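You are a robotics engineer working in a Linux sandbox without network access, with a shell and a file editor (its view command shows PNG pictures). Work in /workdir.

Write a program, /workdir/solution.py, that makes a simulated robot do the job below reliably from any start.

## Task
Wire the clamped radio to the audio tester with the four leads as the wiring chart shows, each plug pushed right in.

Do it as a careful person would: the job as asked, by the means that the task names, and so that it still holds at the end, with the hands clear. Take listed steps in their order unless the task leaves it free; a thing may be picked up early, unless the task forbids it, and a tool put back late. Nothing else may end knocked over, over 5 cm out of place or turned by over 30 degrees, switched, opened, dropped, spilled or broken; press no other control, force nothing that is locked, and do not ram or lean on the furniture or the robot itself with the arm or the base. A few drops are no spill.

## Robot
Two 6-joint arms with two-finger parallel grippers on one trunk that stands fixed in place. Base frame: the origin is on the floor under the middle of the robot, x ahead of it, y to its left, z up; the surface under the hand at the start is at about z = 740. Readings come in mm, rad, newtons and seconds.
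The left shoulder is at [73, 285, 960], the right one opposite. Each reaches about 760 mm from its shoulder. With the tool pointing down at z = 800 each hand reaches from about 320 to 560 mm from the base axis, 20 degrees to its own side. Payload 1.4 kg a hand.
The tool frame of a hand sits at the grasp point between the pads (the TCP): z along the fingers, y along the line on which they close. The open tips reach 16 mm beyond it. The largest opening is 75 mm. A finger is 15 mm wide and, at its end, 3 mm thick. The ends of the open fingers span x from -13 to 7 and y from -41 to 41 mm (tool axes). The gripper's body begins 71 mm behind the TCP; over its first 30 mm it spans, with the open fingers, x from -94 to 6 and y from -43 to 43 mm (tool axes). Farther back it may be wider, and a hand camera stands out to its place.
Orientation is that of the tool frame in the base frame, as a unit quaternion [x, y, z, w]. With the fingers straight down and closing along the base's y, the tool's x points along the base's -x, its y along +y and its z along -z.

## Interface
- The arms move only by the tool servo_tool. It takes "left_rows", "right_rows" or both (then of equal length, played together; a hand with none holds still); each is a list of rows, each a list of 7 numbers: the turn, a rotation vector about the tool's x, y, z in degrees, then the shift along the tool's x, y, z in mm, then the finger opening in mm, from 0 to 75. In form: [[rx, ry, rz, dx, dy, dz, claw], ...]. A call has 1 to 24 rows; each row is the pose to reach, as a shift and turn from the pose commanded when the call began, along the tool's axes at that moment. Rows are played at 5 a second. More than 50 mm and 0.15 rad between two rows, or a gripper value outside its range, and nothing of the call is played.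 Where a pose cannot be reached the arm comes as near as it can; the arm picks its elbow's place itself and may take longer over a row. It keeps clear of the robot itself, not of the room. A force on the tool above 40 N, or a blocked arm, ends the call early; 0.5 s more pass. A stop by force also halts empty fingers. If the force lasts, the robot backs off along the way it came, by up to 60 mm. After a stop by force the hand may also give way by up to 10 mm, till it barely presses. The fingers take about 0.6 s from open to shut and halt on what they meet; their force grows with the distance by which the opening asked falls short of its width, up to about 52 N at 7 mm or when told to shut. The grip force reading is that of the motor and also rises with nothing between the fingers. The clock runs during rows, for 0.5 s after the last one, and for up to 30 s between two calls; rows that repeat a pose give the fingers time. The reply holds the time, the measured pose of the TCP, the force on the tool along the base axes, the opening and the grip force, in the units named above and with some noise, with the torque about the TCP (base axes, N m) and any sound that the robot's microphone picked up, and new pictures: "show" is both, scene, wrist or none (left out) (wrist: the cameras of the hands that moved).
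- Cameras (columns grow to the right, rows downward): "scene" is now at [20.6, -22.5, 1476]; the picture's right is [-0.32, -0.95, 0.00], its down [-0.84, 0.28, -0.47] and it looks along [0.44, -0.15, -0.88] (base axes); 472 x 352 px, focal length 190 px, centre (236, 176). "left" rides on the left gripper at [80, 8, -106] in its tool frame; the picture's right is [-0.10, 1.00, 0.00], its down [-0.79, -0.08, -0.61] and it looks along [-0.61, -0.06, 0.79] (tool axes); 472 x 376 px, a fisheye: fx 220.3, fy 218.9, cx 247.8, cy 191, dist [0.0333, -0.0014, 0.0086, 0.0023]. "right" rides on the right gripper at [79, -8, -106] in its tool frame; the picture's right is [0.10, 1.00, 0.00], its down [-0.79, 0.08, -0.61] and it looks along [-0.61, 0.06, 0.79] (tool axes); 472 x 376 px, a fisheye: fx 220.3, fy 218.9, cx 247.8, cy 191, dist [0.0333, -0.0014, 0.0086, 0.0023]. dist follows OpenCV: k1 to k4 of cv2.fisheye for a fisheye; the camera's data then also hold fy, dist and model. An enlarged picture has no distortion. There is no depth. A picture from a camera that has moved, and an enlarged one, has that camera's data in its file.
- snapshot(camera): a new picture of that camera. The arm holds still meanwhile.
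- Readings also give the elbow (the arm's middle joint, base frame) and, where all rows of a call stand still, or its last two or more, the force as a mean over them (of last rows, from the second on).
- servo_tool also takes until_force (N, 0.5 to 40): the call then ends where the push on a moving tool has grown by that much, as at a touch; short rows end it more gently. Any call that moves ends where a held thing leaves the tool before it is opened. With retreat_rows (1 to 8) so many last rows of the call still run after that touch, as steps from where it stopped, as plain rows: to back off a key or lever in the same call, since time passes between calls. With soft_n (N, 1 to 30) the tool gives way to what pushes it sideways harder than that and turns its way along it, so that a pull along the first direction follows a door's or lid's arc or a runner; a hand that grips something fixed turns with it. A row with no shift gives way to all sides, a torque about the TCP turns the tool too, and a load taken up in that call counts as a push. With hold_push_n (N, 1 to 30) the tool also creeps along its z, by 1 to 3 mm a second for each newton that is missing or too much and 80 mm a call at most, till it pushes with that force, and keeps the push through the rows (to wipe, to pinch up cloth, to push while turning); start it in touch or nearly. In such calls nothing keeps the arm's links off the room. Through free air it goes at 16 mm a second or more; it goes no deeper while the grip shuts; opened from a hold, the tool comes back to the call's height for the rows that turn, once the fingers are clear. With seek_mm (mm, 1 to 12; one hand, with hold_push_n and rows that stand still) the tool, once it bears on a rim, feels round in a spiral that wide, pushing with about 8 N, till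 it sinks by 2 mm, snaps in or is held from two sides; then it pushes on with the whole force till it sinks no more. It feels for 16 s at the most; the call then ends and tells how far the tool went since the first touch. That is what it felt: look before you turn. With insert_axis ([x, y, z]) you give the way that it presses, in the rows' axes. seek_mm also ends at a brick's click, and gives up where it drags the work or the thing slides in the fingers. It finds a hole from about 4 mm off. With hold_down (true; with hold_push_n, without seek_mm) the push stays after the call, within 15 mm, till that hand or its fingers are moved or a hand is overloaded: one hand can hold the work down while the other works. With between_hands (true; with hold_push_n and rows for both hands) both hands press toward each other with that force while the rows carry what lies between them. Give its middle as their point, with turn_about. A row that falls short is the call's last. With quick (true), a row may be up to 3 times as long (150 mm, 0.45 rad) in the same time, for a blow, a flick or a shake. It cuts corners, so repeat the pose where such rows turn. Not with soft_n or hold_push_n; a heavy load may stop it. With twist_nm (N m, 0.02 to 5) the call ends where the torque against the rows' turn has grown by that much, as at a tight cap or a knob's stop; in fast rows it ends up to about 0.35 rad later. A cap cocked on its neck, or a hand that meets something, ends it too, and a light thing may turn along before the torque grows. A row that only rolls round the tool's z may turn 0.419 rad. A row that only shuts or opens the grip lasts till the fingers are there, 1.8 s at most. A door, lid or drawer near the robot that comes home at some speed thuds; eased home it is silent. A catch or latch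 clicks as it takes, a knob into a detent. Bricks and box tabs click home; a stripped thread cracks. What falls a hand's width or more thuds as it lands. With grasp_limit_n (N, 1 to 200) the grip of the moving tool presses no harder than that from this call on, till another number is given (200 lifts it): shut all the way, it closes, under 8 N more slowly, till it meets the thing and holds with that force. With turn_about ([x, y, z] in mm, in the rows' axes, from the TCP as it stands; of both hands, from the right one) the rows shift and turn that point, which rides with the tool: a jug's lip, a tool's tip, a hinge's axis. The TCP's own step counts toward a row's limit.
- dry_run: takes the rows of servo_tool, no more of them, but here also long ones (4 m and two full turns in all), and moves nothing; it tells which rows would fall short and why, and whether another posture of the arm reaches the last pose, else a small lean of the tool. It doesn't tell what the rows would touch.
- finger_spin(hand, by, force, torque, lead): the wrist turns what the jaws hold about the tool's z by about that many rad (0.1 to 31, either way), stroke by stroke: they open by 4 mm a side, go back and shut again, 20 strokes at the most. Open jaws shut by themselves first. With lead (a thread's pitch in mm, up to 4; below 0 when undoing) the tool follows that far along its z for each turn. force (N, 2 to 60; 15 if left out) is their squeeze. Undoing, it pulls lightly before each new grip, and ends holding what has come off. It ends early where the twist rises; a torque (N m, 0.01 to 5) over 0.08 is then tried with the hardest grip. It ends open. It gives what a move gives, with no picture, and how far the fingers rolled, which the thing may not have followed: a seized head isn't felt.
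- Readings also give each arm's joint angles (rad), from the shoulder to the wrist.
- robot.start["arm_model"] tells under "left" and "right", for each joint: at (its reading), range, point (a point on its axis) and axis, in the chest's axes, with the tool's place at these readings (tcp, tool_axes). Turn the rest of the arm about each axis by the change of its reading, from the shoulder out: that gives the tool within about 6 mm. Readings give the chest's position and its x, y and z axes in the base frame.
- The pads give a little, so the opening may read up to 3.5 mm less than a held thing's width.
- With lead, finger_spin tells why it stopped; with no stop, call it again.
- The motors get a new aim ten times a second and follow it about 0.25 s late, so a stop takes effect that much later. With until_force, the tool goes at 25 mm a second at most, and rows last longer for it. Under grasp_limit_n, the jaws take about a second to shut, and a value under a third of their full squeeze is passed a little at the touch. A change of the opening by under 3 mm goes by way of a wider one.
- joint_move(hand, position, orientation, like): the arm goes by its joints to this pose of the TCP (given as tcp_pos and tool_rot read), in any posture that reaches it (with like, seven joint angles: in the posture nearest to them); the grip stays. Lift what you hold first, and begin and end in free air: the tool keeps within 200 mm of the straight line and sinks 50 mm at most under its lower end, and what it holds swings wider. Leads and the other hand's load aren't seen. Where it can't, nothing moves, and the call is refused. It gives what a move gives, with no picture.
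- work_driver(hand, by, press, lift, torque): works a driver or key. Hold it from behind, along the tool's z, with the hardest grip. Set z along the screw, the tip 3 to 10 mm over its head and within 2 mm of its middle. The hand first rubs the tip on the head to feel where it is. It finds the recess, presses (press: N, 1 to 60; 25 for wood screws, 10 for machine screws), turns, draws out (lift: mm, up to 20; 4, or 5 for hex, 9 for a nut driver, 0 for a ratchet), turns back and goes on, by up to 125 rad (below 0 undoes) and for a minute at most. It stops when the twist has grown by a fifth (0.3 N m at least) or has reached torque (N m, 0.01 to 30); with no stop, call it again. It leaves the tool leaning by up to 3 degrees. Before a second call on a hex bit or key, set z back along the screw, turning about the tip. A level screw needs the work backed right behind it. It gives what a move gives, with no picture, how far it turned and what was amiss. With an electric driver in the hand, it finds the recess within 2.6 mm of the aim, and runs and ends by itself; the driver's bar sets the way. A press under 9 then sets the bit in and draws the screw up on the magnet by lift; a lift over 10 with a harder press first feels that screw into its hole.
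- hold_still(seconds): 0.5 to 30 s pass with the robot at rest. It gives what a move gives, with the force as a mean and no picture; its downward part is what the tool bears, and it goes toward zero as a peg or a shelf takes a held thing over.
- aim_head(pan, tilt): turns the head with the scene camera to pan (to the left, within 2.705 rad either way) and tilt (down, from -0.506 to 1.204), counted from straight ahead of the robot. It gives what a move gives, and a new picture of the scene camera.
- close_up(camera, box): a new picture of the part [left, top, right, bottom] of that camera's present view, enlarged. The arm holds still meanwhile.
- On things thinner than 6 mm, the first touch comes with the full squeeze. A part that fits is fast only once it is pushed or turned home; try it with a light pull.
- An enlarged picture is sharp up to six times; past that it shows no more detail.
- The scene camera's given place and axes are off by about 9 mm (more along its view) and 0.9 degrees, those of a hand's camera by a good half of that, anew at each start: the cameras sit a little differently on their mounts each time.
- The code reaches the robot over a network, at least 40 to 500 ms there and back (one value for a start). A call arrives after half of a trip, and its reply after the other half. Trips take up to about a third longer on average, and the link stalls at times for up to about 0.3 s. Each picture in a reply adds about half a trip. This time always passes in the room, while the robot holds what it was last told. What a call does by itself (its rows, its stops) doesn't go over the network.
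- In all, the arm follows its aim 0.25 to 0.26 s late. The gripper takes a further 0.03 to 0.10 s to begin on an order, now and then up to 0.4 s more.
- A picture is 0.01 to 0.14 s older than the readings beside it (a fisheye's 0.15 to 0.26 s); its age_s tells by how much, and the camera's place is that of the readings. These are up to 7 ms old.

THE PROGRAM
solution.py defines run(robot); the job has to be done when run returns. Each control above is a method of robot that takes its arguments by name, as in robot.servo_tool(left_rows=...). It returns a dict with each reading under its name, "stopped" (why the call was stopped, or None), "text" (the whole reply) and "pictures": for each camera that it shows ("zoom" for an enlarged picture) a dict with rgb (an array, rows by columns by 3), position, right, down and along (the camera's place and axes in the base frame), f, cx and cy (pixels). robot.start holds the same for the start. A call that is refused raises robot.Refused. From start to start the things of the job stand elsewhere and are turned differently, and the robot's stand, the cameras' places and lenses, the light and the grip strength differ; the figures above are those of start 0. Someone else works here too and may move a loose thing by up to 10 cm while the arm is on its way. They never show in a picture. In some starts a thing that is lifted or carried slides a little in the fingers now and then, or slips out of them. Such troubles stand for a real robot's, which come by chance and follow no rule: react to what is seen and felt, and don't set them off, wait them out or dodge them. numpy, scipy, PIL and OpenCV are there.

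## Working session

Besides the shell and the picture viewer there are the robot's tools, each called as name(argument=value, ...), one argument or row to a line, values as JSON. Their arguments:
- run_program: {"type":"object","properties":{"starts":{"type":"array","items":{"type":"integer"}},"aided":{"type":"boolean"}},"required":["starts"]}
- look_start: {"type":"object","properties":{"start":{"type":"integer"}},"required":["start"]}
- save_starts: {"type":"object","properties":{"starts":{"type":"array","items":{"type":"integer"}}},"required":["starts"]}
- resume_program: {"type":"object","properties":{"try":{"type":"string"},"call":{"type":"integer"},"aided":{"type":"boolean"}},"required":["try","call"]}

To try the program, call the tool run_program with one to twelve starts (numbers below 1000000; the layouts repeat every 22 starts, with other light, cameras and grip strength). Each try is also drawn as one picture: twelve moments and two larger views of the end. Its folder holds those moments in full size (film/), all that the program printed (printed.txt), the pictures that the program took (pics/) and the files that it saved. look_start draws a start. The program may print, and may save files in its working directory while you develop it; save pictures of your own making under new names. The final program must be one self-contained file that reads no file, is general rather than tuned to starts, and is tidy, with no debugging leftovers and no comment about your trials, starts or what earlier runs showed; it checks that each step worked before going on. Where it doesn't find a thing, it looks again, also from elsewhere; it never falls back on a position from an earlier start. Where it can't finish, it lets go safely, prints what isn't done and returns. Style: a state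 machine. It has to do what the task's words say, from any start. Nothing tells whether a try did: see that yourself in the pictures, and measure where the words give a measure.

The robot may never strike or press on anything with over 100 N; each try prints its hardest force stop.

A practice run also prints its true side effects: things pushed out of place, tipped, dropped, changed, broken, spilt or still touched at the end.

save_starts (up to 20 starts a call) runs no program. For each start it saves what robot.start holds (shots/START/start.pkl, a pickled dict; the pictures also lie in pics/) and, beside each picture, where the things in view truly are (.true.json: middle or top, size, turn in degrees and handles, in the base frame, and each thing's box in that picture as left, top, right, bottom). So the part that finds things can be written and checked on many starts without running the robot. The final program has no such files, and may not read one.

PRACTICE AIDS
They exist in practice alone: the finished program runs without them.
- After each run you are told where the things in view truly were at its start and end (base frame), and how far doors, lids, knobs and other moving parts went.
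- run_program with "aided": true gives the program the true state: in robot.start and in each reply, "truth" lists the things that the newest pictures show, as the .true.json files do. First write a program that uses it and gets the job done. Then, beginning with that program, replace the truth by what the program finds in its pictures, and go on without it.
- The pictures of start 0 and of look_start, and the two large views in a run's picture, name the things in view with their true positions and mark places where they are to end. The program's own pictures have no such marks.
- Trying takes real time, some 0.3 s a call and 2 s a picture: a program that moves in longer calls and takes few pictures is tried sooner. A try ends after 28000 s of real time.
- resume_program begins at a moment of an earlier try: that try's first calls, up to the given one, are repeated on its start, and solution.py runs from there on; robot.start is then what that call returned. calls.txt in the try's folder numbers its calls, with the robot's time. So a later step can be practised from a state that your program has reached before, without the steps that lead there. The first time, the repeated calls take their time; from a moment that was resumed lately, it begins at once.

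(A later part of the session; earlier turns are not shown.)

```bash
cd /workdir && cat dev/parts/70_machine.py
```

```text
# ---------------------------------------------------------------- the state machine

class State(Enum):
    SURVEY = auto()
    LEARN = auto()
    READ_CHART = auto()
    CHOOSE = auto()
    INSPECT = auto()
    TUG = auto()
    APPROACH = auto()
    GRASP = auto()
    RELAY = auto()
    CARRY = auto()
    LINE_UP = auto()
    ENTER = auto()
    PUSH = auto()
    BACK_OFF = auto()
    RELEASE = auto()
    RECOVER = auto()
    FINISH = auto()
    DONE = auto()


class Wiring:
    """Each state is the method of its name, which gives the next state."""
    HEAD_POSES = ((-0.2, 1.0), (-0.4, 0.9), (0.1, 0.9), (-0.2, 0.75))
    ROUNDS = 30
    SEARCH = ((0, 0), (0, 1.8), (0, -1.8), (0, 0), (1.8, 0), (-1.8, 0), (0, 0), (0, 3.4), (0, -3.4))        # left, up

    def __init__(self, robot):
        self.robot = robot
        self.arms = [Arm(robot, side) for side in ("right", "left")]
        self.work = self.scene = self.planner = self.job = self.end = self.plug = self.grip = self.seen = self.miss = None
        self.scene_offset = np.zeros(3)
        self.rounds = self.snaps = 0

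    def run(self):
        state = State.SURVEY
        while state is not State.DONE:
            try:
                state = getattr(self, state.name.lower())()
            except (Interrupted, self.robot.Refused) as trouble:
                print(f"{state.name}: {trouble}")
                self.rounds += 1
                state = State.DONE if state is State.FINISH else State.FINISH if self.rounds > self.ROUNDS else State.RECOVER

    # ---- helpers

    def scene_zoom(self, points):
        box = self.scene.frame(np.asarray(points) - self.scene_offset)
        return View(self.robot.close_up(camera="scene", box=box)["pictures"]["zoom"], self.scene_offset)

    def park(self, arm):
        if apart(arm.tool, arm.forward(arm.rest)[0])[0] > 30:
            if arm.tool[2, 3] < TRAVEL_Z - 15:
                arm.go(*self.climb(arm))
            arm.swing(arm.rest)

    def climb(self, arm):
        """Aims that lift the hand to the travelling height, nearer to its shoulder where it must."""
        inward = unit((arm.pivots[0] - arm.aim[:3, 3]) * [1, 1, 0])
        tops = [shifted(arm.aim, inward * step + [0, 0, TRAVEL_Z - arm.aim[2, 3]]) for step in (0, 20, 40, 70)]
        return [next((T for T in tops if arm.solve(T) is not None), tops[-1])]

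    def arrive(self, arm, T, opening):
        """Brings the empty hand to T from above."""
        if arm.tool[2, 3] < TRAVEL_Z - 15:
            arm.go(*self.climb(arm))
        inward = unit((arm.pivots[0] - T[:3, 3]) * [1, 1, 0])
        tops = (arm.solve(shifted(T, inward * step + [0, 0, max(0, TRAVEL_Z - T[2, 3])])) for step in (0, 20, 40, 70))
        top = next((joints for joints in tops if joints is not None), None)
        if top is None:
            raise Interrupted("out of reach")
        arm.swing(top, opening)
        arm.go(T)

    def lay_down(self, arm, spot):
        """Lowers the held plug onto the mat at `spot` and lets go of it."""
        tool = spot @ inv(self.grip)
        arm.travel(shifted(tool, [0, 0, max(35, arm.aim[2, 3] - tool[2, 3])]))
        arm.go(shifted(tool, [0, 0, 18]))
        arm.play(straight(arm.aim, shifted(arm.aim, [0, 0, -36]), 4), until_force=3)
        arm.grip(OPEN + 6)
        self.grip = None

    def sight(self, reach=8):
        """Looks at the held plug and the panel. `miss` is where its tip is: depth in the socket, left, up."""
        arm, colour, name = self.job.arm, self.job.colour, self.job.unit
        panel, plug = self.work.panels[name], arm.tool @ self.grip
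        half, foot, top = FACE[name]
        y = SOCKETS[self.work.sockets[name][colour], 1]
        window = corners([0], np.clip([y - 112, y + 112], -half - 6, half + 6), [-32, top + 8])
        body = cuboid(plug, -PLUG_HALF, PLUG_HALF)
        view = arm.look(np.vstack([place(self.seen, window), cuboid(plug, -PLUG_HALF - 6, PLUG_HALF + 6)]))
        pin = cuboid(plug, (15, -4, -4), (15 + PIN_LENGTH[colour], 4, 4))
        seen = panel.track(view, view.cover(*arm.fingers(), body, pin, margin=3), self.seen, reach)
        if seen is None:
            return None
        self.seen = seen
        tip = place(inv(seen @ self.work.in_socket(colour, name)) @ plug, [PLUG_HALF[0] + PIN_LENGTH[colour], 0, 0])
        self.miss = tip - [PLUG_HALF[0], 0, 0]
        return view

    @property
    def aside(self):
        """Where to aim, from the middle of the hole: somewhere else after each miss."""
        return self.SEARCH[self.work.misses[self.end] % len(self.SEARCH)]

    @property
    def snapped(self):
        return self.job.arm.heard["snap"] > self.snaps

    def tool_at(self, depth, aside=(0, 0)):
        """Where the tool must be, by the last sight, for the pin's tip to be at this depth in line with the socket."""
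        socket = self.work.in_socket(self.job.colour, self.job.unit, PIN_LENGTH[self.job.colour] - depth)
        return self.seen @ socket @ pose([0, *aside]) @ inv(self.grip)

    def pushing(self, tool, force):
        return self.job.arm.pressing(tool, (tool @ self.grip)[:3, 3], force * self.seen[:3, 0])

    def measure_grip(self):
        """Finds the plug in the fingers, tipped down to stand out against the mat, and checks that it can be pushed home."""
        arm, colour = self.job.arm, self.job.colour
        spot = pose(self.work.socket(colour, self.job.unit, PIN_LENGTH[colour] + 70)[:3, 3] + [0, 0, CARRY_Z - SOCKET_Z])
        tools = [spot @ pose(rotation=turn([0, share * self.job.hold.lean, 0])) @ inv(self.grip) for share in (0.8, 0.6, 0.4, 0.2)]
        arm.travel(next((T for T in tools if arm.reaches(T)), tools[-1]))
        guess = arm.tool @ self.grip
        view = arm.look(cuboid(guess, -PLUG_HALF - 10, PLUG_HALF + [PIN_LENGTH[colour] + 6, 10, 10]))
        plug = PlugFinder(view, colour).in_hand(arm.tool @ self.grip)
        if plug is None:
            raise Interrupted("the plug is not seen in the fingers")
        self.grip = inv(arm.tool) @ plug
        fingers = place(inv(self.grip), arm.points(arm.gap))
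        if fingers[fingers[:, 2] < 27, 0].max() > PLUG_HALF[0] - 1:
            raise Interrupted("the plug sits too far back in the fingers")

    # ---- states

    def survey(self):
        """Folds the arms away and finds the bench and both rows of sockets."""
        self.scene_offset = np.zeros(3)
        for arm in self.arms:
            arm.opening = OPEN
            self.park(arm)
        for pan, tilt in self.HEAD_POSES:
            self.scene = View(self.robot.aim_head(pan=pan, tilt=tilt)["pictures"]["scene"])
            bench = find_bench(self.scene)
            if bench is None:
                continue
            panels = []
            for guess in find_units(self.scene_zoom(bench.part(0, 520, 0, 1)), bench):
                view = self.scene_zoom(cuboid(guess, (-30, -135, -45), (20, 135, 35)))
                holes = find_holes(view, guess)
                if holes is not None:
                    row = view.on_level(holes, SOCKET_Z)
                    panels.append(level_pose(row.mean(0), np.arctan2(*(row[0] - row[3])[1::-1]) - np.pi / 2))
            if len(panels) == 2:
                self.work = Workplace(bench, {name: Panel(name, T) for name, T in zip(UNITS, panels)})
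                return State.LEARN
        print("The radio and the tester were not found.")
        return State.FINISH

    def calibrate(self, arm):
        """Finds where the hand's camera truly sits, from the fingertips against the mat."""
        for x, y in product((150, 110), (40, 110, -30)):
            if arm.camera_offset is None:
                spot = [self.work.face_x - x, np.sign(arm.pivots[0, 1]) * (y + 60), TRAVEL_Z - 20]
                spot[1] = np.clip(spot[1], self.work.bench.right + 150, self.work.bench.left - 150)
                self.arrive(arm, pose(spot, leaning(0.0)), 55)
                view = arm.look(place(arm.tool, corners([7], [-45, 45], [-15, 35])))
                arm.camera_offset = camera_offset(view, arm.tool, arm.gap)
        if arm.camera_offset is None:
            raise Interrupted("the fingertips are not seen")

    def learn(self):
        """Looks at both panels from close by, and shifts the head's map to where the hand finds them."""
        arm, shifts = self.arms[0], []
        self.calibrate(arm)
        for panel in self.work.panels.values():
            rough = panel.pose
            for back, up in ((70, 72), (80, 90), (100, 95), (60, 105)):
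                tool = panel.pose @ pose([-back, 0, up], leaning(0.7))
                arm.travel(tool, 75)
                view = arm.look(cuboid(panel.pose, (0, -120, -62), (0, 120, 36)))
                seen = panel.learn(view, view.cover(*arm.fingers(), margin=2))
                if seen is not None:
                    away = panel.pose[:3, :3] @ seen[:3, :3].T @ (seen[:3, 3] - arm.tool[:3, 3])
                    panel.pose = pose([*(arm.tool[:3, 3] + away)[:2], SOCKET_Z], panel.pose[:3, :3])
                    shifts.append(panel.pose[:3, 3] - rough[:3, 3])
                    break
            else:
                print(f"The {panel.name}'s sockets were not made out.")
                return State.FINISH
        self.scene_offset = np.mean(shifts, 0)
        self.work.bench = self.work.bench.moved(self.scene_offset)
        for turned in np.arange(-0.5, -1.5, -0.1):
            joints = np.r_[turned, arm.FOLDED[1:]]
            if place(arm.forward(joints)[0], arm.points(OPEN))[:, 1].min() > self.work.bench.right:
                arm.rest = joints
        arm.opening = OPEN
        self.park(arm)
        return State.READ_CHART

    def read_chart(self):
        """Matches the words on the chart to the labels over the sockets."""
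        behind = self.work.panels["radio"].pose
        for low, high in (((200, -480, 20), (340, 200, 300)), ((150, -600, 0), (400, 300, 350)),
                          ((220, -380, 40), (320, 100, 260))):
            view = self.scene_zoom(cuboid(behind, low, high))
            frame = chart_frame(view)
            if frame is None:
                continue
            to_pixels, drop = frame
            rim = to_pixels(corners([-0.85, 1.85], [min(0, drop) - 0.4, max(0, drop) + 0.4], [0])[:, :2])
            words = read_chart(self.scene_zoom(view.origin + 800 * view.ray(rim)))
            sockets = words and {name: match_sockets(words, panel) for name, panel in self.work.panels.items()}
            if sockets and all(sockets.values()):
                self.work.sockets = sockets
                return State.CHOOSE
        print("The wiring chart could not be read.")
        return State.FINISH

    def observe(self):
        bench = self.work.bench
        views = [self.scene_zoom(bench.part(*part)) for part in ((0, 300, 0, 0.52), (0, 300, 0.48, 1))]
        if any(("black", name) not in self.work.seated for name in UNITS) or self.work.failures:
            views.append(self.scene_zoom(bench.part(230, 560, 0, 0.52)))
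        hands = [place(arm.tool, arm.points(arm.gap)) for arm in self.arms]
        return Layout(views, bench, [cuboid(*solid) for solid in self.work.solids()] + hands)

    def choose(self):
        """Looks over the bench with the hands out of the way, and picks the next step."""
        self.end = None
        for arm in self.arms:
            self.park(arm)
        self.rounds += 1
        if self.rounds > self.ROUNDS:
            return State.FINISH
        if len(self.work.seated) == len(ENDS) or any(arm.heard["pop"] for arm in self.arms):
            return State.INSPECT
        self.planner = Planner(self.work, self.observe(), self.arms)
        self.job = self.planner.choose()
        if self.job is None:
            if not self.work.phantoms and not +self.work.fumbles:
                print("No way was found to the plugs that are left.")
                return State.FINISH
            self.work.phantoms, self.work.fumbles = [], Counter()
            return State.CHOOSE
        self.end, self.miss = (self.job.colour, self.job.unit), None
        self.calibrate(self.job.arm)
        return State.TUG if isinstance(self.job, Tug) else State.APPROACH

    def presence(self, colour, name):
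        """How well the head sees a plug of this colour in its socket, from 0 to 1."""
        T = self.work.socket(colour, name)
        view = self.scene_zoom(cuboid(T, (-110, -70, -10), (40, 70, 10)))
        fill = colour_maps(view.image, view.mat, 0.7)[colour].astype(np.float32)
        body = corners(np.arange(-12, 13, 4), [-4, 0, 4], [4])
        shifts = corners(np.arange(-12, 13, 2), np.arange(-12, 13, 2), [0])
        return pick(fill, view.project(place(T, body + shifts[:, None]))).mean(1).max()

    def inspect(self):
        """At the end, and when a plug was heard coming out: looks which plugs are still in their sockets."""
        for arm in self.arms:
            arm.heard["pop"] = 0
        self.work.seated = {end for end in self.work.seated if self.presence(*end) > 0.5}
        return State.FINISH if len(self.work.seated) == len(ENDS) else State.CHOOSE

    def find_cable(self, pinch):
        """The pinching pose, moved onto the cable as the hand's camera sees it."""
        points = place(pinch, [0, 0, 14]) + corners(np.arange(-40, 41.0), np.arange(-40, 41.0), [0])
        view = self.job.arm.look(points)
        fill = colour_maps(view.image, view.mat)[self.job.colour] * (view.cover(*self.job.arm.fingers(), margin=6) == 0)
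        points = points[pick(fill.astype(np.float32), view.project(points)) > 0.5]
        if len(points) < 60:
            raise Interrupted("the cable is not seen")
        tips = place(pinch, [0, 0, 14])
        return shifted(pinch, (cable_pose(points, tips)[:3, 3] - tips) * [1, 1, 0])

    def tug(self):
        """Pinches a cable gently and draws its plug to a better place."""
        arm = self.job.arm
        self.arrive(arm, shifted(self.job.pinch, [0, 0, HOVER]), PINCH_OPEN)
        pinch = self.find_cable(self.job.pinch)
        arm.go(shifted(pinch, [0, 0, 20]), opening=OPEN)
        arm.play(straight(arm.aim, shifted(pinch, [0, 0, -24]), 4), until_force=4)
        arm.play([shifted(arm.aim, [0, 0, -4])] * 2, 10)
        arm.grip(PINCHED)
        if not PINCHED + 0.5 < arm.gap < 9:
            raise Interrupted("no cable is between the fingers")
        raised = shifted(arm.tool, [0, 0, 14])
        arm.go(raised, shifted(raised, self.job.pull), shifted(raised, self.job.pull - [0, 0, 8]), stride=15)
        arm.go(arm.aim, shifted(arm.aim, [0, 0, 15]), opening=OPEN, stride=5)
        self.work.fumbles[self.end] = 0
        self.work.failures[self.end] += 1
        return State.CHOOSE

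    def find_plug(self, guess, radius):
        arm, reach = self.job.arm, [radius + 24, radius + 16, 8]
        finder = PlugFinder(arm.look(cuboid(guess, np.negative(reach), reach)), self.job.colour)
        plug = finder.on_bench(guess, radius)
        return plug if plug is not None and (radius < 20 or finder.has_cable(plug)) else None

    def approach(self):
        """Finds the plug with the hand's camera, and plans anew if it does not lie as the head saw it."""
        job = self.job
        self.arrive(job.arm, shifted(job.plug @ job.hold.pose, [0, 0, HOVER]), OPEN)
        self.plug = self.find_plug(job.plug, 44)
        if self.plug is None:
            self.work.phantoms.append((job.colour, job.plug[:3, 3]))
            return State.CHOOSE
        self.work.fumbles[self.end] += 1
        moved = norm((self.plug - job.plug)[:2, 3]) > 28
        lying = level_pose([*(self.plug if moved else job.plug)[:2, 3], PLUG_Z], heading(self.plug))
        if moved or apart(lying, job.plug)[1] > 0.25:
            self.job = self.planner.job(*self.end, lying, [job.arm])
        return State.CHOOSE if self.job is None else State.GRASP

    def grasp(self):
        """Lowers the fingers around the plug, each step corrected by a picture, and shuts them."""
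        arm, hold, plug = self.job.arm, self.job.hold.pose, self.plug
        for step in range(7):
            off = place(inv(plug), arm.tool[:3, 3]) - hold[:3, 3] + [0.5, 0, 1]
            if (np.abs(off) < np.array([3, 4.5, 3]) + (step > 3) * 2).all():
                break
            height = 0 if (np.abs(off) < [9, 5, 30]).all() else 19
            yaw = heading(plug if off[2] > 10 else arm.tool @ inv(hold))
            arm.go(arm.leading(shifted(level_pose(plug[:3, 3], yaw) @ hold, [0, 0, height])), stride=12)
            found = self.find_plug(plug, 12)
            plug = plug if found is None else found
        else:
            raise Interrupted("the fingers do not get down to the plug")
        held = inv(arm.tool) @ plug
        along, across = unit(held[:3, 0] * [1, 0, 1]), [0, np.sign(held[1, 1]), 0]
        arm.grip(0, grasp_limit_n=10)
        arm.go(shifted(arm.aim, [0, 0, 10]), stride=4, grasp_limit_n=200)
        if abs(arm.gap - 14.1) > 1.2:
            raise Interrupted("the fingers did not shut on the plug alone")
        self.grip = pose(held[:3, 3] * [1, 0, 1], np.column_stack([along, across, np.cross(along, across)]))
        self.seen = self.work.panels[self.job.unit].pose
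        self.lift(arm, plug)
        return State.CARRY if self.job.spot is None else State.RELAY

    def lift(self, arm, plug):
        """Draws the plug back from under cables that its pin would hook, and raises it clear of the units."""
        back = shifted(arm.aim, -(8 + PIN_LENGTH[self.job.colour]) * plug[:3, 0])
        if self.work.clearance(arm, back) < 2 or not arm.reaches(back, shifted(back, [0, 0, 70])):
            back = arm.aim
        away = min(0.0, self.work.face_x - 75 - (back @ self.grip)[0, 3])
        arm.go(back, shifted(back, [0.3 * away, 0, 25]), shifted(back, [away, 0, CARRY_Z - PLUG_Z - 10]), stride=20)

    def relay(self):
        self.lay_down(self.job.arm, self.job.spot)
        self.work.fumbles[self.end] = 0
        return State.CHOOSE

    def carry(self):
        """Brings the plug before its socket, and finds both."""
        arm = self.job.arm
        self.measure_grip()
        self.work.fumbles[self.end], self.snaps = 0, arm.heard["snap"]
        arm.go(self.work.socket(*self.end, PIN_LENGTH[self.job.colour] + 32) @ inv(self.grip))
        for lift in (0, 14, -22):
            if lift:
                arm.go(shifted(arm.aim, [0, 0, lift]))
            if self.sight(24):
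                return State.LINE_UP
        raise Interrupted("the panel is not recognised")

    def line_up(self):
        """Nears the socket in steps, each corrected by a picture, till the tip is just before the hole."""
        arm, aside = self.job.arm, self.aside
        for _ in range(6):
            gap, off = -self.miss[0], norm(self.miss[1:] - aside)
            if 2 < gap < 10 and off < 2:
                break
            arm.go(arm.leading(self.tool_at(-15 if gap > 22 else -6, aside)), stride=5)
            if not self.sight() and not self.sight(24):
                raise Interrupted("the panel was lost from view")
        return State.ENTER

    def enter(self):
        """Sets the pin into the hole with a light push."""
        arm, depth = self.job.arm, max(4, PIN_LENGTH[self.job.colour] - 16)
        aim = arm.leading(self.tool_at(depth, self.aside))
        arm.play(through(arm.aim, aim, stride=3) + through(aim, self.pushing(aim, 3.5), stride=10))
        self.sight()
        landed = self.miss[0] > depth - 8 and min(norm(self.miss[1:]), norm(self.miss[1:] - self.aside)) < 2.8 + depth / 15
        return State.PUSH if landed or self.snapped else State.BACK_OFF

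    def press(self, force, wiggle=0.0):
        """Pushes the plug toward home in one swell of force. Tells whether the force ebbed as gently as it rose."""
        arm, home = self.job.arm, self.tool_at(PIN_LENGTH[self.job.colour])
        rocked = [home @ self.grip @ pose(rotation=turn([0, way * wiggle, 0])) @ inv(self.grip) for way in (1, 0, -1)]
        swell = [self.pushing(home, share * force) for share in (0.25, 0.5, 0.75)]
        peak = [self.pushing(T, force) for T in rocked for _ in range(2 if wiggle else 1)]
        try:
            arm.play(through(arm.aim, *swell, peak[0], stride=30) + through(*peak, swell[1], home, stride=48))
        except Interrupted as stop:
            if "blocked" not in str(stop):
                raise
            return False
        return True

    def push(self):
        """Pushes harder and with a wiggle each time till the plug snaps in, and checks that it stays right in."""
        length = PIN_LENGTH[self.job.colour]
        for force, wiggle in ((19, 0.0), (24, 0.06), (27, 0.1)):
            gentle = self.press(force, wiggle)
            seen = self.sight()
            if self.snapped or seen and (self.miss[0] < 3 or norm(self.miss[1:]) > 3.5):
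                break
        for force in (19, 21):
            if self.snapped and not (gentle and self.miss[0] > length - 2):
                gentle = self.press(force)
                seen = self.sight()
        if not self.snapped or seen and self.miss[0] < length - 4.5:
            return State.BACK_OFF
        self.work.seated.add(self.end)
        return State.RELEASE

    def withdraw(self):
        """Draws the pin straight out of the socket, or away from the panel."""
        arm = self.job.arm
        back = -(max(self.miss[0], 0) + 18) * self.seen[:3, 0]
        arm.go(arm.tool, shifted(arm.tool, back), stride=12)
        self.miss = None

    def back_off(self):
        """After a miss, begins anew; after every third one, with a new grip."""
        self.withdraw()
        self.work.misses[self.end] += 1
        if self.work.misses[self.end] % 3 == 0:
            raise Interrupted("the plug does not go in")
        return State.CARRY

    def release(self):
        arm = self.job.arm
        arm.play(straight(arm.aim, arm.tool))
        self.grip = None
        arm.grip(OPEN)
        arm.go(arm.aim @ pose([0, 0, -35]), stride=12)
        return State.CHOOSE

    def recover(self):
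        """Lays down what is still held, and counts the failure against its end."""
        if self.work is None or not self.work.sockets:
            self.rounds += 8
            return State.SURVEY
        if self.end is None:
            return State.CHOOSE
        arm = self.job.arm
        self.work.failures[self.end] += 1
        try:
            if self.grip is not None and arm.gap > 10:
                if self.miss is not None and self.miss[0] > -8:
                    self.withdraw()
                plug = arm.tool @ self.grip
                self.lay_down(arm, level_pose([min(plug[0, 3], self.work.face_x - 90), plug[1, 3], PLUG_Z], heading(plug)))
        finally:
            self.grip = None
        arm.grip(OPEN, grasp_limit_n=200)
        return State.CHOOSE

    def finish(self):
        """Takes the hands away and tells what is not done."""
        for colour, name in ENDS:
            if self.work is None or (colour, name) not in self.work.seated:
                print(f"Not done: the {colour} lead is not in the {name}.")
        for arm in self.arms:
            if arm.opening < OPEN:
                arm.grip(OPEN)
            self.park(arm)
        return State.DONE


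def run(robot):
    Wiring(robot).run()
```

```bash
cd /workdir && cat dev/hook.py; cat dev/brief.sh; cat dev/show.py; ls runs/021_start70 runs/021_start70/dbg | head -60
```

```text
# ================= development hooks =================
import os, pickle, time, traceback, sys
np.set_printoptions(precision=1, suppress=True, linewidth=220)
DBG = {'n': 0, 't': 0.0, 'truth': None, 'state': '', 'W': None, 'reply': None, 'pic': None}
os.makedirs('dbg', exist_ok=True)
LOG = open('log.txt', 'w', buffering=1)
def log(*a): print(f"{DBG['t']:6.1f}", *a, file=LOG)
def _six(T): return np.r_[T[:3, 3], np.degrees(turn_of(T[:3, :3]))]
def _dots(im, px, col, r=0.9):
    for u in np.asarray(px).reshape(-1, 2):
        if np.abs(u).max() < 5000: cv2.circle(im, tuple(int(x) for x in np.round(u * 16)), int(r * 16), col, -1, cv2.LINE_AA, 4)
def _save(tag, im, text='', **data):
    DBG['n'] += 1; name = f"dbg/{DBG['n']:03d}_{tag}"
    im = im.copy(); cv2.putText(im, f"{DBG['n']} {tag} {text}", (3, 13), 0, 0.42, (0, 255, 255), 1, cv2.LINE_AA)
    cv2.imwrite(name + '.jpg', im[:, :, ::-1], [cv2.IMWRITE_JPEG_QUALITY, 88])
    if data: pickle.dump(data, open(name + '.pkl', 'wb'))
    return DBG['n']
def _vd(v): return {k: x for k, x in v.__dict__.items() if k != 'image'}
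def _wrap(cls, name, after):
    f = getattr(cls, name)
    def g(self, *a, **k):
        r = f(self, *a, **k)
        try: after(self, r, *a, **k)
        except Exception: log('HOOK', traceback.format_exc())
        return r
    setattr(cls, name, g)
def _true(colour, p):
    ts = [t for t in DBG['truth'] or [] if t['name'] == colour + ' plug']
    if not ts: return ''
    t = min(ts, key=lambda t: norm(np.array(t['centre']) - p)); return "true %d %d %d yaw %d tilt %d" % (*t['centre'], (t['yaw'] + 270) % 360 - 180, t['tilt'])
def _plug(tag):
    def after(self, T, guess, *a):
        im = self.view.rgb.copy(); job = DBG['W'].job; X = T if T is not None else getattr(self, 'last', T)
        if X is not None:
            _dots(im, self.view.project(place(X, self.outline(X)[0][::2])), (255, 0, 255) if T is not None else (255, 0, 0))
            _dots(im, self.view.project(place(X, [[15 + PIN_LENGTH[job.colour], 0, 0]])), (0, 255, 255), 2)
        n = _save(tag, im, f'{self.quality[0]:.2f} {self.quality[1]:.2f}', view=_vd(self.view), guess=guess, T=T, tool=job.arm.tool, colour=job.colour, gap=job.arm.gap, args=a)
        if X is not None:
            rel = _six(inv(job.arm.tool @ inv(job.hold.pose)) @ X)
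            log(f'  [{n}] {tag} {"" if T is not None else "NONE"} q {self.quality[0]:.2f} {self.quality[1]:.2f} at {X[:3, 3]} {np.degrees(heading(X)):.0f} rel {rel}', _six(inv(guess) @ X)[[0, 2]] if tag == 'hand' else '', _true(job.colour, X[:3, 3]))
    return after
_wrap(PlugFinder, 'fit', lambda self, r, *a: setattr(self, 'last', r[0]))
_wrap(PlugFinder, 'on_bench', _plug('bench')); _wrap(PlugFinder, 'in_hand', _plug('hand'))
def _learn(self, T, view, hidden):
    im = view.rgb.copy(); im[hidden > 0] //= 2
    if T is not None: _dots(im, view.project(place(T, np.r_[self.rim, SOCKETS])), (255, 0, 255))
    n = _save('learn', im, view=_vd(view), hidden=hidden, pose=self.pose, name=self.name, T=T)
    log(f'  [{n}] learn', self.name, np.round(getattr(self, 'quality', 0), 2).tolist(), None if T is None else _six(T), 'guess', _six(self.pose))
_wrap(Panel, 'learn', _learn)
MOVES = []
_glide = Arm.glide
def glide(self, poses, *a, **k):
    rec = dict(state=DBG['state'], side=self.side, n=DBG['n'], t=DBG['t'], q0=self.joints, unsure=self.unsure, dist=apart(self.aim, poses[-1])[0])
    _glide(self, poses, *a, **k)
    rec.update(q=self.joints, lag=self.turns(self.tool, poses[-1]), model=self.lag, err=self.tool[:3, 3] - poses[-1][:3, 3]); MOVES.append(rec); pickle.dump(MOVES, open('dbg/moves.pkl', 'wb'))
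Arm.glide = glide
_look = Arm.look
def look(self, points):
    DBG['view'] = _look(self, points); return DBG['view']
Arm.look = look
_find_cable = Wiring.find_cable
def find_cable(self, pinch):
    r = None
    try:
        r = _find_cable(self, pinch); return r
    finally:
        v = DBG['view']; im = v.rgb.copy(); _dots(im, v.project(place(pinch, [[0, 0, 14]])), (255, 0, 0), 2)
        if r is not None: _dots(im, v.project(place(r, [[x, 0, 14] for x in (-8, 0, 8)])), (255, 0, 255), 2)
        n = _save('cable', im, view=_vd(v), pinch=pinch, tool=self.job.arm.tool); log(f'  [{n}] cable', None if r is None else _six(inv(pinch) @ r))
Wiring.find_cable = find_cable
_wrap(Wiring, 'presence', lambda self, r, c, n: log('  presence', c, n, round(float(r), 2)))
_wrap(Wiring, 'lift', lambda self, r, arm, plug: log('  gap', arm.gap))
_wrap(Planner, 'job', lambda self, r, c, n, p, arms: len(arms) == 1 and log('  replanned', r and (np.degrees([r.hold.lean, r.hold.roll]), r.spot is not None)))
_wrap(Arm, 'grip', lambda self, r, o, **k: o < 5 and log('  shut', self.gap, DBG['reply'][self.side + '_grasp_force']))
_wrap(Panel, 'track', lambda self, T, view, hidden, guess, reach: DBG.update(track=(self, T, view, hidden, guess, reach)))
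def _sight(self, ok, *a):
    P, T, view, hidden, guess, reach = DBG['track']; im = view.rgb.copy(); arm = self.job.arm; X = arm.tool @ self.grip
    cv2.drawContours(im, cv2.findContours(hidden, cv2.RETR_LIST, cv2.CHAIN_APPROX_NONE)[0], -1, (0, 120, 255), 1)
    if T is not None: _dots(im, view.project(place(T, P.rim)), (255, 0, 255)); _dots(im, view.project(place(T, SOCKETS)), (255, 128, 0), 1.6)
    _dots(im, view.project(place(X, PlugFinder(view, self.job.colour).outline(X)[0][::2])), (0, 255, 0))
    _dots(im, view.project(place(X, [[15 + PIN_LENGTH[self.job.colour], 0, 0]])), (0, 255, 255), 1.6)
    n = _save('sight', im, f"{DBG['state']} {self.miss if T is not None else 'NONE'}", view=_vd(view), hidden=hidden, guess=guess, reach=reach, name=P.name, T=T, tool=arm.tool, grip=self.grip, colour=self.job.colour, gap=arm.gap)
    if T is None: log(f'  [{n}] sight NONE', np.round(getattr(P, 'quality', 0), 2).tolist())
    else: log(f'  [{n}] miss', self.miss, 'tilt', _six(inv(T) @ X)[3:], 'q', *[int(x) for x in P.quality], _true(self.job.colour, X[:3, 3]))
_wrap(Wiring, 'sight', _sight)
def _choose(self, job):
    L = self.layout; b = L.bench; im = L.rgb.copy(); im[~L.seen] = im[~L.seen] * 0.6
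    for c in COLOURS:
        for sc, T in self.loose[c]:
            a, e = b.cells(place(T, [[0, 0, 0], [30, 0, 0]])).astype(int); cv2.arrowedLine(im, tuple(map(int, a)), tuple(map(int, e)), (255, 0, 255), 1)
            cv2.putText(im, f'{sc:.2f}', (int(a[0]) - 10, int(a[1]) - 9), 0, 0.33, (0, 0, 255), 1)
    pt = lambda T: tuple(int(x) for x in b.cells(T[:3, 3])); text = 'None'
    if isinstance(job, Job):
        cv2.circle(im, pt(job.plug), 16, (0, 255, 255), 1); h = job.hold
        if job.spot is not None: cv2.circle(im, pt(job.spot), 8, (0, 0, 255), 1)
        text = f'{job.colour} {job.arm.side} -> {job.unit}{"" if job.spot is None else " RELAY"} cost {job.cost:.1f} lean {np.degrees(h.lean):.0f} roll {np.degrees(h.roll):.0f}{" back" * h.backward}' + ('' if job.spot is None else f' spot {job.spot[:2, 3]} {np.degrees(heading(job.spot)):.0f}')
        extra = f'at {job.plug[:2, 3]} {np.degrees(heading(job.plug)):.0f} ' + _true(job.colour, job.plug[:3, 3])
    elif job:
        cv2.arrowedLine(im, pt(job.pinch), pt(shifted(job.pinch, job.pull)), (0, 255, 255), 1); text = f'tug {job.colour} {job.arm.side}'; extra = f'{job.pinch[:2, 3]} by {job.pull[:2]}'
    else: extra = ''
    n = _save('layout', im, text, layout=dict(rgb=L.rgb, seen=L.seen, bench=(b.front, b.back, b.right, b.left)), panels={k: p.pose for k, p in self.work.panels.items()}, seated=set(self.work.seated), sockets=self.work.sockets, failures=dict(self.work.failures))
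    log(f'[{n}] JOB', text, extra)
_wrap(Planner, 'choose', _choose)
_camera_offset = camera_offset
def camera_offset(view, tool, gap):
    r = _camera_offset(view, tool, gap); n = _save('tips', view.rgb, view=_vd(view), tool=tool, gap=gap); log(f'  [{n}] offset', r); return r
for _s in State:
    if _s is not State.DONE:
        def _mk(name, f):
            def g(self):
                DBG['state'] = name
                if name not in ('choose', 'line_up', 'carry', 'grasp', 'approach'): log(name.upper())
                try: return f(self)
                except Exception as e: log('!!', name, type(e).__name__, str(e)[:160]); raise
            return g
        setattr(Wiring, _s.name.lower(), _mk(_s.name.lower(), getattr(Wiring, _s.name.lower())))
class _Robot:
    def __init__(self, robot): self._r = robot; self.start = robot.start; self.Refused = robot.Refused; self.calls = self.pics = 0
    def __getattr__(self, name):
        def call(**k):
            r = getattr(self._r, name)(**k); self.calls += 1; self.pics += len(r.get('pictures') or ())
            DBG['t'] = r.get('t', DBG['t']); DBG['reply'] = r
            if r.get('truth') is not None and r.get('pictures'): DBG['truth'] = r['truth']
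            if name == 'hold_still': log('  sway')
            if r.get('heard'): log('  heard', r['heard'])
            if r.get('stopped'): log('  stopped', r['stopped'][8:75])
            x = [l for l in r.get('text', '').split('\n') if 'short' in l or 'reach' in l or 'clear' in l]
            if x: log('  note', x[0][:160])
            return r
        return call
def run(robot):
    R = _Robot(robot); W = DBG['W'] = Wiring(R); t0 = time.time(); c0 = time.process_time()
    try: W.run()
    except Exception: log(traceback.format_exc()); raise
    finally:
        if W.work: pickle.dump({k: p.__dict__ for k, p in W.work.panels.items()}, open('dbg/panels.pkl', 'wb'))
        log('END seated', len(W.work.seated) if W.work else None, 'rounds', W.rounds, 'calls', R.calls, 'pics', R.pics, f'real {time.time() - t0:.0f} cpu {time.process_time() - c0:.0f}')
#!/bin/bash
# one line per job
for d in /workdir/runs/$1*; do echo "== $(basename $d)"; python3 - $d/log.txt <<'PY'
import sys,re
out=''
for l in open(sys.argv[1]):
    t=l[:6].strip(); b=l[7:].strip()
    if 'JOB' in b: out+='\n'+t+' '+re.sub(r' cost [\d.-]+| true.*','',b).replace('JOB ','')+' |'
    elif ' bench ' in b: out+='b' if 'NONE' not in b else 'B'
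    elif ' hand ' in b[:14]: out+=' h' if 'NONE' not in b else ' H'
    elif 'miss' in b: out+='.'
    elif 'sight NONE' in b: out+='?'
    elif b in('ENTER','PUSH','BACK_OFF','RELEASE','RELAY'): out+={'ENTER':'E','PUSH':'P','BACK_OFF':'<','RELEASE':' OK','RELAY':' laid'}[b]
    elif b.startswith('heard'): out+='*' if 'snap' in b else '('+b+')'
    elif b.startswith('!!'): out+=' !!'+b[3:70].replace('Interrupted ','')
    elif b.startswith('gap') and abs(float(b[4:])-14.1)>0.6: out+=' '+b
    elif b.startswith('shut') and abs(float(b.split()[1])-14.7)>1: out+=' '+b
    elif b.startswith('replanned'): out+=' '+b+' '
    elif b.startswith('presence'): out+=' '+b.split()[1][0]+b.split()[3]
    elif b.startswith('stopped') and 'as much as' not in b: out+=' [stop]'
    elif b=='sway': out+='~'
    elif b.startswith('note'): out+=' [note]'
    elif b.startswith('END') or 'HOOK' in b or 'Error' in l or b.startswith('LOST'): out+='\n'+t+' '+b
print(out.strip())
PY
done
import sys,glob,cv2,numpy as np,os
# usage: show.py run cols scale n n n-m ...
run=glob.glob('/workdir/runs/'+sys.argv[1]+'*')[0] if not os.path.isdir('/workdir/runs/'+sys.argv[1]) else '/workdir/runs/'+sys.argv[1]
cols=int(sys.argv[2]); k=float(sys.argv[3]); ns=[]
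for a in sys.argv[4:]:
    if '-' in a: lo,hi=map(int,a.split('-')); ns+=range(lo,hi+1)
    else: ns.append(int(a))
ims=[cv2.imread(glob.glob(f'{run}/dbg/{n:03d}_*.jpg')[0]) for n in ns]
ims=[cv2.resize(i,None,fx=k,fy=k,interpolation=cv2.INTER_AREA if k<1 else cv2.INTER_CUBIC) for i in ims]
rows=[ims[i:i+cols] for i in range(0,len(ims),cols)]
W=max(sum(i.shape[1] for i in r) for r in rows); out=[]
for r in rows:
    h=max(i.shape[0] for i in r); o=np.zeros((h,W,3),np.uint8); x=0
    for i in r: o[:i.shape[0],x:x+i.shape[1]]=i; x+=i.shape[1]
    out.append(o)
out=np.vstack(out); cv2.imwrite('/workdir/tmp/a.png',out); print(out.shape)
runs/021_start70:
calls.txt
dbg
film
film.png
log.txt
pics
printed.txt
solution.py

runs/021_start70/dbg:
001_tips.jpg
001_tips.pkl
002_learn.jpg
002_learn.pkl
003_learn.jpg
003_learn.pkl
004_layout.jpg
004_layout.pkl
005_bench.jpg
005_bench.pkl
006_bench.jpg
006_bench.pkl
007_bench.jpg
007_bench.pkl
008_bench.jpg
008_bench.pkl
009_bench.jpg
009_bench.pkl
010_hand.jpg
010_hand.pkl
011_sight.jpg
011_sight.pkl
012_sight.jpg
012_sight.pkl
013_sight.jpg
013_sight.pkl
014_sight.jpg
014_sight.pkl
015_sight.jpg
015_sight.pkl
016_layout.jpg
016_layout.pkl
017_bench.jpg
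017_bench.pkl
018_bench.jpg
018_bench.pkl
019_bench.jpg
019_bench.pkl
020_hand.jpg
020_hand.pkl
021_sight.jpg
021_sight.pkl
022_sight.jpg
022_sight.pkl
023_sight.jpg
023_sight.pkl
024_sight.jpg
024_sight.pkl
025_sight.jpg
```

```bash
cd /workdir && cat dev/parts/20_view.py dev/parts/30_scene.py
```

```text
# ---------------------------------------------------------------- pictures

class View:
    """A picture with its camera; `offset` corrects the camera's given place, and `mat` is the mat's usual colour."""

    def __init__(self, picture, offset=(0, 0, 0), mat=MAT_RGB):
        self.rgb = np.ascontiguousarray(picture["rgb"])
        self.origin = np.asarray(picture["position"], float) + offset
        self.axes = np.array([picture["right"], picture["down"], picture["along"]], float)
        self.focal = np.array([picture["f"], picture.get("fy", picture["f"])], float)
        self.centre = np.array([picture["cx"], picture["cy"]], float) - 0.5
        self.dist = picture["dist"] if picture.get("model") == "fisheye" else None
        self.size = np.array(self.rgb.shape[1::-1])
        self.image = cv2.GaussianBlur(self.rgb.astype(np.float32), (0, 0), 0.7)
        self.mat = mat_colour(self.rgb, mat)

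    def _stretch(self, angle):
        return 1 + sum(k * angle ** (2 * n + 2) for n, k in enumerate(self.dist))

    def project(self, points):
        c = (np.asarray(points, float) - self.origin) @ self.axes.T
        if self.dist is None:
            return self.centre + self.focal * c[..., :2] / np.maximum(c[..., 2:], 1e-3)
        r = norm(c[..., :2], axis=-1, keepdims=True) + 1e-9
        angle = np.arctan2(r, c[..., 2:])
        return self.centre + self.focal * c[..., :2] / r * angle * self._stretch(angle)

    def ray(self, pixels):
        xy = (np.asarray(pixels, float) - self.centre) / self.focal
        z = np.ones_like(xy[..., :1])
        if self.dist is not None:
            r = angle = norm(xy, axis=-1, keepdims=True) + 1e-9
            for _ in range(8):
                angle = r / self._stretch(angle)
            xy, z = xy / r * np.sin(angle), np.cos(angle)
        return unit(np.concatenate([xy, z], -1) @ self.axes)

    def on_level(self, pixels, z):
        ray = self.ray(pixels)
        return self.origin + ray * (z - self.origin[2]) / ray[..., 2:]

    def sees(self, points, border=0):
        pixels = self.project(points)
        return ((pixels >= border) & (pixels <= self.size - 1 - border)).all(-1)

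    def frame(self, points):
        """The box of pixels around these points, for an enlarged picture."""
        pixels = self.project(points)
        low = np.clip(pixels.min(0), 0, self.size - 24)
        return [int(v) for v in (*low, *np.clip(pixels.max(0) + 1, low + 24, self.size))]

    def cover(self, *bodies, margin=0):
        """A mask of the pixels that convex bodies, given by their corners, cover."""
        mask = np.zeros(self.rgb.shape[:2], np.uint8)
        for body in bodies:
            cv2.fillConvexPoly(mask, cv2.convexHull(np.clip(self.project(body), -9e3, 9e3).round().astype(np.int32)), 1)
        return cv2.dilate(mask, disc(margin))

    def colours(self, points):
        """The picture's colours at a grid of points in space."""
        return pick(self.rgb, self.project(points), cv2.INTER_CUBIC)


def pick(image, pixels, how=cv2.INTER_LINEAR):
    grid = np.asarray(pixels, np.float32).reshape(-1, pixels.shape[-2], 2)
    values = cv2.remap(image, grid[..., 0], grid[..., 1], how, borderMode=cv2.BORDER_REPLICATE)
    return values.reshape(pixels.shape[:-1] + image.shape[2:])


def ramp(value, low, high):
    return np.clip((value - low) / (high - low), 0, 1)


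def disc(radius):
    return cv2.getStructuringElement(cv2.MORPH_ELLIPSE, (2 * int(radius) + 1,) * 2)


def greenish(rgb):
    r, g, b = np.moveaxis(rgb.astype(np.float32), -1, 0)
    return (g > 1.1 * r) & (g > 1.1 * b) & (g > 40)


def mat_colour(rgb, usual=MAT_RGB):
    green = greenish(rgb) & (rgb[..., 1] > 0.45 * usual[1])
    return np.median(rgb[green], 0) if green.mean() > 0.03 else np.array(usual)


def colour_maps(rgb, mat, vivid=1.0):
    """How much each pixel looks like each lead, and like the mat, whose colour sets the white balance.

    With `vivid` under 1, paler reds, yellows and blacks count too."""
    log = np.log((rgb.astype(np.float32) + 4) / (mat + 4).astype(np.float32))
    light = log[..., 1]
    red = log[..., 0] - light + np.log(MAT_RGB[0] / MAT_RGB[1])
    blue = log[..., 2] - light + np.log(MAT_RGB[2] / MAT_RGB[1])
    grey = ramp(red, -0.2, -0.1) * ramp(red, 0.35, 0.2) * ramp(blue, -0.3, -0.15) * ramp(blue, 0.45, 0.3)
    return {"red": ramp(red / vivid, 0.25, 0.6) * ramp(blue, -0.6, -0.35),
            "yellow": ramp(blue / vivid, -0.45, -0.8) * ramp(red, -0.15, 0) * ramp(red, 0.75, 0.5),
            "white": grey * ramp(light, -0.35, 0.0),
            "black": ramp(light / vivid, -0.5, -0.9) * np.maximum(ramp(red, -0.34, -0.2), ramp(light, -0.9, -1.2))
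            * ramp(red, 0.4, 0.2) * ramp(blue, -0.6, -0.35),
            "grey": grey,
            "mat": ramp(red, -0.1, -0.2) * ramp(blue, -0.1, -0.2)}


def ink(rgb, width):
    """How much darker than their surroundings marks up to `width` pixels wide are."""
    grey = cv2.GaussianBlur(rgb.astype(np.float32).mean(2), (0, 0), 0.8)
    paper = cv2.morphologyEx(grey, cv2.MORPH_CLOSE, np.ones((width, width), np.uint8))
    return 1 - (grey + 4) / (cv2.blur(paper, (5, 5)) + 4)


def outline_misfit(view, T, points, outward, reach, hidden=None, inner=None):
    """Finds a model's outline within `reach` mm of where the pose T puts it.

    Gives a function that tells the misfit (mm) of each point found at a pose, and which points were found.
    `hidden` masks pixels out; in the picture `inner`, the model is brighter than what surrounds it."""
    there = place(T, points)
    scale = view.focal[0] / norm(there - view.origin, axis=1)
    pixels = view.project(there)
    normal = unit(view.project(there + outward @ T[:3, :3].T) - pixels)
    along = unit(view.project(there + np.cross(outward @ T[:3, :3].T, there - view.origin) * 1e-3) - pixels)
    across = along[:, ::-1] * [1, -1]
    across *= np.sign((across * normal).sum(1, keepdims=True))
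    width = max(2.0, reach * scale.mean())
    steps = np.arange(-width - 1.5, width + 1.6, 0.5)
    line = pixels[:, None] + steps[:, None] * across[:, None]
    profile = sum(pick(view.image, line + side * along[:, None]) for side in (-2, 0, 2)) / 3
    rise = norm(profile[:, 4:] - profile[:, :-4], axis=2) / (profile[:, 2:-2].mean(2) + 40) ** 0.5
    if inner is not None:
        fall = pick(inner, line)
        rise *= ramp(fall[:, :-4] - fall[:, 4:], 0, 0.03)
    steps = steps[2:-2]
    best = np.argmax((rise * np.exp(-0.5 * (steps / width) ** 2))[:, 1:-1], 1) + 1
    before, top, after = (rise[np.arange(len(best)), best + k] for k in (-1, 0, 1))
    step = steps[best] + 0.5 * np.clip(0.5 * (before - after) / np.minimum(before - 2 * top + after, -1e-6), -1, 1)
    good = (top > 0.6) & (top >= np.maximum(before, after)) & view.sees(there, 4)
    if hidden is not None:
        good &= pick(hidden, line).max(1) == 0
    found, across = (pixels + step[:, None] * across)[good], (across / scale[:, None])[good]
    return lambda X: ((view.project(place(X, points[good])) - found) * across).sum(1), good


def point_misfit(view, points, pixels):
    """A function that tells, for a pose, how far (mm) a model's points appear from these pixels."""
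    def misfit(X):
        there = place(X, points)
        return ((view.project(there) - pixels) / view.focal * norm(there - view.origin, axis=1)[:, None]).ravel()
    return misfit


def settle(T, misfits, prior, spread):
    """The pose near T that fits best, heeding outliers little.

    `misfits` pairs each misfit function with its noise; `spread` (mm, rad) ties the pose to `prior`."""
    def errors(X):
        D = inv(prior) @ X
        return np.concatenate([np.r_[D[:3, 3], turn_of(D[:3, :3])] / spread] + [f(X) / noise for f, noise in misfits])

    for _ in range(6):
        error = errors(T)
        weight = np.r_[np.ones(6), 1 / np.sqrt(1 + error[6:] ** 2)]
        slope = np.array([errors(nudged(T, step)) - error for step in np.eye(6) * 1e-4]).T / 1e-4
        T = nudged(T, -np.linalg.lstsq(slope * weight[:, None], error * weight, rcond=None)[0])
    return T
# ---------------------------------------------------------------- the bench, seen from the head

class Bench:
    """The mat's outline, and a grid over it for pictures as from straight above."""
    CELL = 1.5

    def __init__(self, front, back, right, left):
        self.front, self.back, self.right, self.left = front, back, right, left
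        self.xs = np.arange(min(back, front + 600), front - 40, -self.CELL)
        self.ys = np.arange(left + 40, right - 40, -self.CELL)

    def moved(self, offset):
        return Bench(self.front + offset[0], self.back + offset[0], self.right + offset[1], self.left + offset[1])

    def part(self, near, far, first, last):
        """The corners of a part of the mat: mm from its front edge, and shares of its width from the left."""
        return corners([self.front + near, self.front + far], np.interp([first, last], [0, 1], [self.left, self.right]), [BENCH_Z])

    def grid(self, z):
        x, y = np.meshgrid(self.xs, self.ys, indexing="ij")
        return np.dstack([x, y, np.full_like(x, z)])

    def cells(self, points):
        points = np.asarray(points, float)
        return np.stack([self.ys[0] - points[..., 1], self.xs[0] - points[..., 0]], -1) / self.CELL

    def inside(self, points):
        """How far points lie within the mat's outline."""
        return -box_gap(np.asarray(points, float)[..., :2], (self.front, self.right), (self.back, self.left))


def bare_mat(view, points):
    """Which points of a grid show the mat itself, rather than its mirror image in a glossy face."""
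    mat = (colour_maps(view.colours(points), view.mat)["mat"] > 0.8) & view.sees(points)
    return cv2.medianBlur(mat.astype(np.uint8), 5)


def find_bench(view):
    x, y = np.meshgrid(np.arange(100.0, 1100, 3), np.arange(-900.0, 700, 3), indexing="ij")
    points = np.dstack([x, y, np.full_like(x, BENCH_Z)])
    mat = bare_mat(view, points)
    labels = cv2.connectedComponents(cv2.morphologyEx(mat, cv2.MORPH_CLOSE, disc(4)))[1]
    green = labels == np.bincount(labels[mat > 0], minlength=2).argmax()
    rows, columns = np.nonzero(green.sum(1) > 60)[0], np.nonzero(green.sum(0) > 40)[0]
    if len(rows) < 100 or len(columns) < 150:
        return None
    return Bench(x[rows[0], 0], x[rows[-1], 0], y[0, columns[0]], y[0, columns[-1]])


def find_units(view, bench):
    """Rough panel poses: the two notches that the units cut into the free mat, the left one first."""
    points = bench.grid(BENCH_Z)
    other = (1 - bare_mat(view, points)) & (bench.inside(points) > 25) & view.sees(points)
    other = cv2.morphologyEx(other, cv2.MORPH_OPEN, np.ones((41, 61), np.uint8))
    reach = np.where(other.any(0), (other[::-1] > 0).argmax(0), len(other))
    count, labels = cv2.connectedComponents((np.abs(reach - np.percentile(reach, 25)) < 25).astype(np.uint8)[None])
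    spans = [np.nonzero(labels[0] == k)[0] for k in range(1, count)]
    return [pose([bench.xs[-1] + bench.CELL * np.median(reach[span]), bench.ys[span].mean(), SOCKET_Z])
            for span in spans if 150 < len(span) * bench.CELL < 260]


def face_grid(panel, cell, half_width, low, high):
    y, z = np.meshgrid(np.arange(half_width, -half_width - 1e-6, -cell), np.arange(high, low - 1e-6, -cell))
    return place(panel, np.dstack([0 * y, y, z]))


def find_holes(view, panel):
    """Pixels of four evenly spaced holes in a row near the supposed panel, from left to right, or None."""
    cell = 0.4
    points = face_grid(panel, cell, 135, -85, 85)
    dark = ink(view.colours(points), int(13 / cell))
    count, labels, boxes, _ = cv2.connectedComponentsWithStats((dark > 0.35).astype(np.uint8))
    spots = []
    for k in range(1, count):
        width, height, area = boxes[k, 2] * cell, boxes[k, 3] * cell, boxes[k, 4] * cell ** 2
        if 3 < width < 11 and 2.5 < height < 11 and 0.6 < width / height < 1.6 and area > 0.62 * width * height:
            spot = cv2.dilate((labels == k).astype(np.uint8), disc(2))
            rim = cv2.dilate(spot, disc(4)) > spot
            if (dark[rim] > 0.3).mean() < 0.02:
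                spots.append(np.average(points[spot > 0], 0, np.clip(dark[spot > 0] - 0.15, 0, 0.3)))
    spots = sorted(spots, key=lambda spot: -spot @ panel[:3, 1])[:24]
    rows = [np.array(row) for row in combinations(spots, 4)]
    rows = [row for row in rows if 33 < norm(row[3] - row[0]) / 3 < 54 and abs(row[3, 2] - row[0, 2]) < 30]
    uneven = [np.abs(np.diff(row, 2, axis=0)).max() for row in rows]
    return view.project(rows[int(np.argmin(uneven))]) if rows and min(uneven) < 4 else None


def top_view(views, bench):
    """The bench as from straight above, pieced together from several pictures."""
    points = bench.grid(PLUG_Z)
    rgb, best = np.zeros(points.shape, np.uint8), np.zeros(points.shape[:2])
    for view in views:
        pixels = view.project(points)
        worth = np.clip(np.minimum(pixels, view.size - 1 - pixels).min(-1), 0, 30) * view.focal[0]
        better = worth > best
        tile = view.colours(points)
        tile = np.clip(tile * np.array(MAT_RGB) / mat_colour(tile[worth > 0]), 0, 255)
        rgb[better], best[better] = tile[better], worth[better]
    return rgb, best > 0


def plug_stencils(colour, yaw, cell):
    """Weights that favour a body with its cable behind it and none of its colour around it; and those surroundings."""
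    reach = int(42 / cell)
    y, x = np.meshgrid(*[np.arange(reach, -reach - 1, -1) * cell] * 2)
    ahead, aside = x * np.cos(yaw) + y * np.sin(yaw), np.abs(y * np.cos(yaw) - x * np.sin(yaw))
    body = (np.abs(ahead) < 15) & (aside < 7)
    tail = (ahead < -17) & (ahead > -34) & (aside < 2.5)
    beside = (ahead < 26) & (ahead > -30) & (aside < 17) & ((aside > 11) | (ahead > 20) & (aside > 4)
                                                            | (ahead < -20) & (aside > 6.5))
    beyond = (ahead > 18) & (ahead < 38) & (aside < 3) & ((colour != "white") | (ahead > 30))
    parts = ((body, 0.85), (tail, 0.15), (beside, -0.6), (beyond, -0.1))
    return sum(part * weight / part.sum() for part, weight in parts), beside / beside.sum()


class Layout:
    """What lies where on the bench at one moment: each lead's pixels and its loose plugs."""

    def __init__(self, views, bench, solids):
        """`solids` are the corners of the things that stand on the bench and hide part of it."""
        self.bench = bench
        self.rgb, seen = top_view(views, bench)
        hidden = np.zeros(seen.shape, np.uint8)
        for solid in solids:
            outline = bench.cells(views[0].on_level(views[0].project(solid), PLUG_Z))
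            cv2.fillConvexPoly(hidden, cv2.convexHull(np.round(outline).astype(np.int32)), 1)
        self.seen = seen & (hidden == 0) & (bench.inside(bench.grid(PLUG_Z)) > -3)
        maps = colour_maps(self.rgb, np.array(MAT_RGB))
        self.maps = {colour: (maps[colour] * self.seen).astype(np.float32) for colour in COLOURS}
        self.bare = np.clip(maps["mat"] + maps["red"] + maps["yellow"], 0, 1).astype(np.float32)

    def plugs(self, colour):
        """Up to four likely plugs of one colour as (score, pose), the likeliest first."""
        yaws, scores = np.radians(np.arange(0, 360, 6)), []
        for yaw in yaws:
            own, around = plug_stencils(colour, yaw, self.bench.CELL)
            scores.append(cv2.filter2D(self.maps[colour], -1, own, borderType=cv2.BORDER_CONSTANT)
                          - 0.6 * ramp(cv2.filter2D(self.bare, -1, around), 0.65, 0.25))
        scores = np.array(scores)
        best, found = scores.max(0), []
        while len(found) < 4 and best.max() > 0.62:
            row, column = np.unravel_index(best.argmax(), best.shape)
            found.append((float(best.max()), level_pose([self.bench.xs[row], self.bench.ys[column], PLUG_Z],
                                                        wrap(yaws[scores[:, row, column].argmax()]))))
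            cv2.ellipse(best, (int(column), int(row)), (20, 9), -90 - np.degrees(heading(found[-1][1])), 0, 360, 0, -1)
        return found

    def room(self, colour):
        """For each cell, its distance from the other leads."""
        others = sum(self.maps[other] for other in COLOURS if other != colour) > 0.5
        others = cv2.morphologyEx(others.astype(np.uint8), cv2.MORPH_OPEN, np.ones((2, 2), np.uint8))
        return cv2.distanceTransform(1 - others, cv2.DIST_L2, 3) * self.bench.CELL

    def at(self, cells, points):
        return pick(cells, self.bench.cells(np.atleast_2d(points)))

    def strand(self, colour, start=None):
        """The points of a lead that hang together with the one nearest to `start`, and how far along it each lies.

        Without a start, it is the hindmost point of the largest piece."""
        within = self.bench.inside(self.bench.grid(PLUG_Z)) > 14
        lead = ((self.maps[colour] > 0.4) & within).astype(np.uint8)
        hidden = cv2.dilate(lead, disc(20)) & within & (~self.seen | (self.room(colour) < 4))
        _, labels, boxes, _ = cv2.connectedComponentsWithStats(cv2.dilate(lead, disc(1)) | hidden)
        bridged = ((boxes[labels, 2:4].max(-1) * self.bench.CELL > 60) & (labels > 0)).astype(np.uint8)
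        cells = np.argwhere(lead & bridged)
        points = self.bench.grid(PLUG_Z)[tuple(cells.T)]
        along, front = np.full(lead.shape, np.inf), np.zeros_like(lead)
        if len(cells):
            pieces = labels[tuple(cells.T)]
            start = points[pieces == np.bincount(pieces).argmax()][0] if start is None else start
            front[tuple(cells[norm(points[:, :2] - start[:2], axis=1).argmin()])] = 1
        for step in range(300):
            along[(front > 0) & np.isinf(along)] = 2 * step * self.bench.CELL
            front = cv2.dilate(front, disc(2)) & bridged
        along = along[tuple(cells.T)]
        return points[np.isfinite(along)], along[np.isfinite(along)]
```

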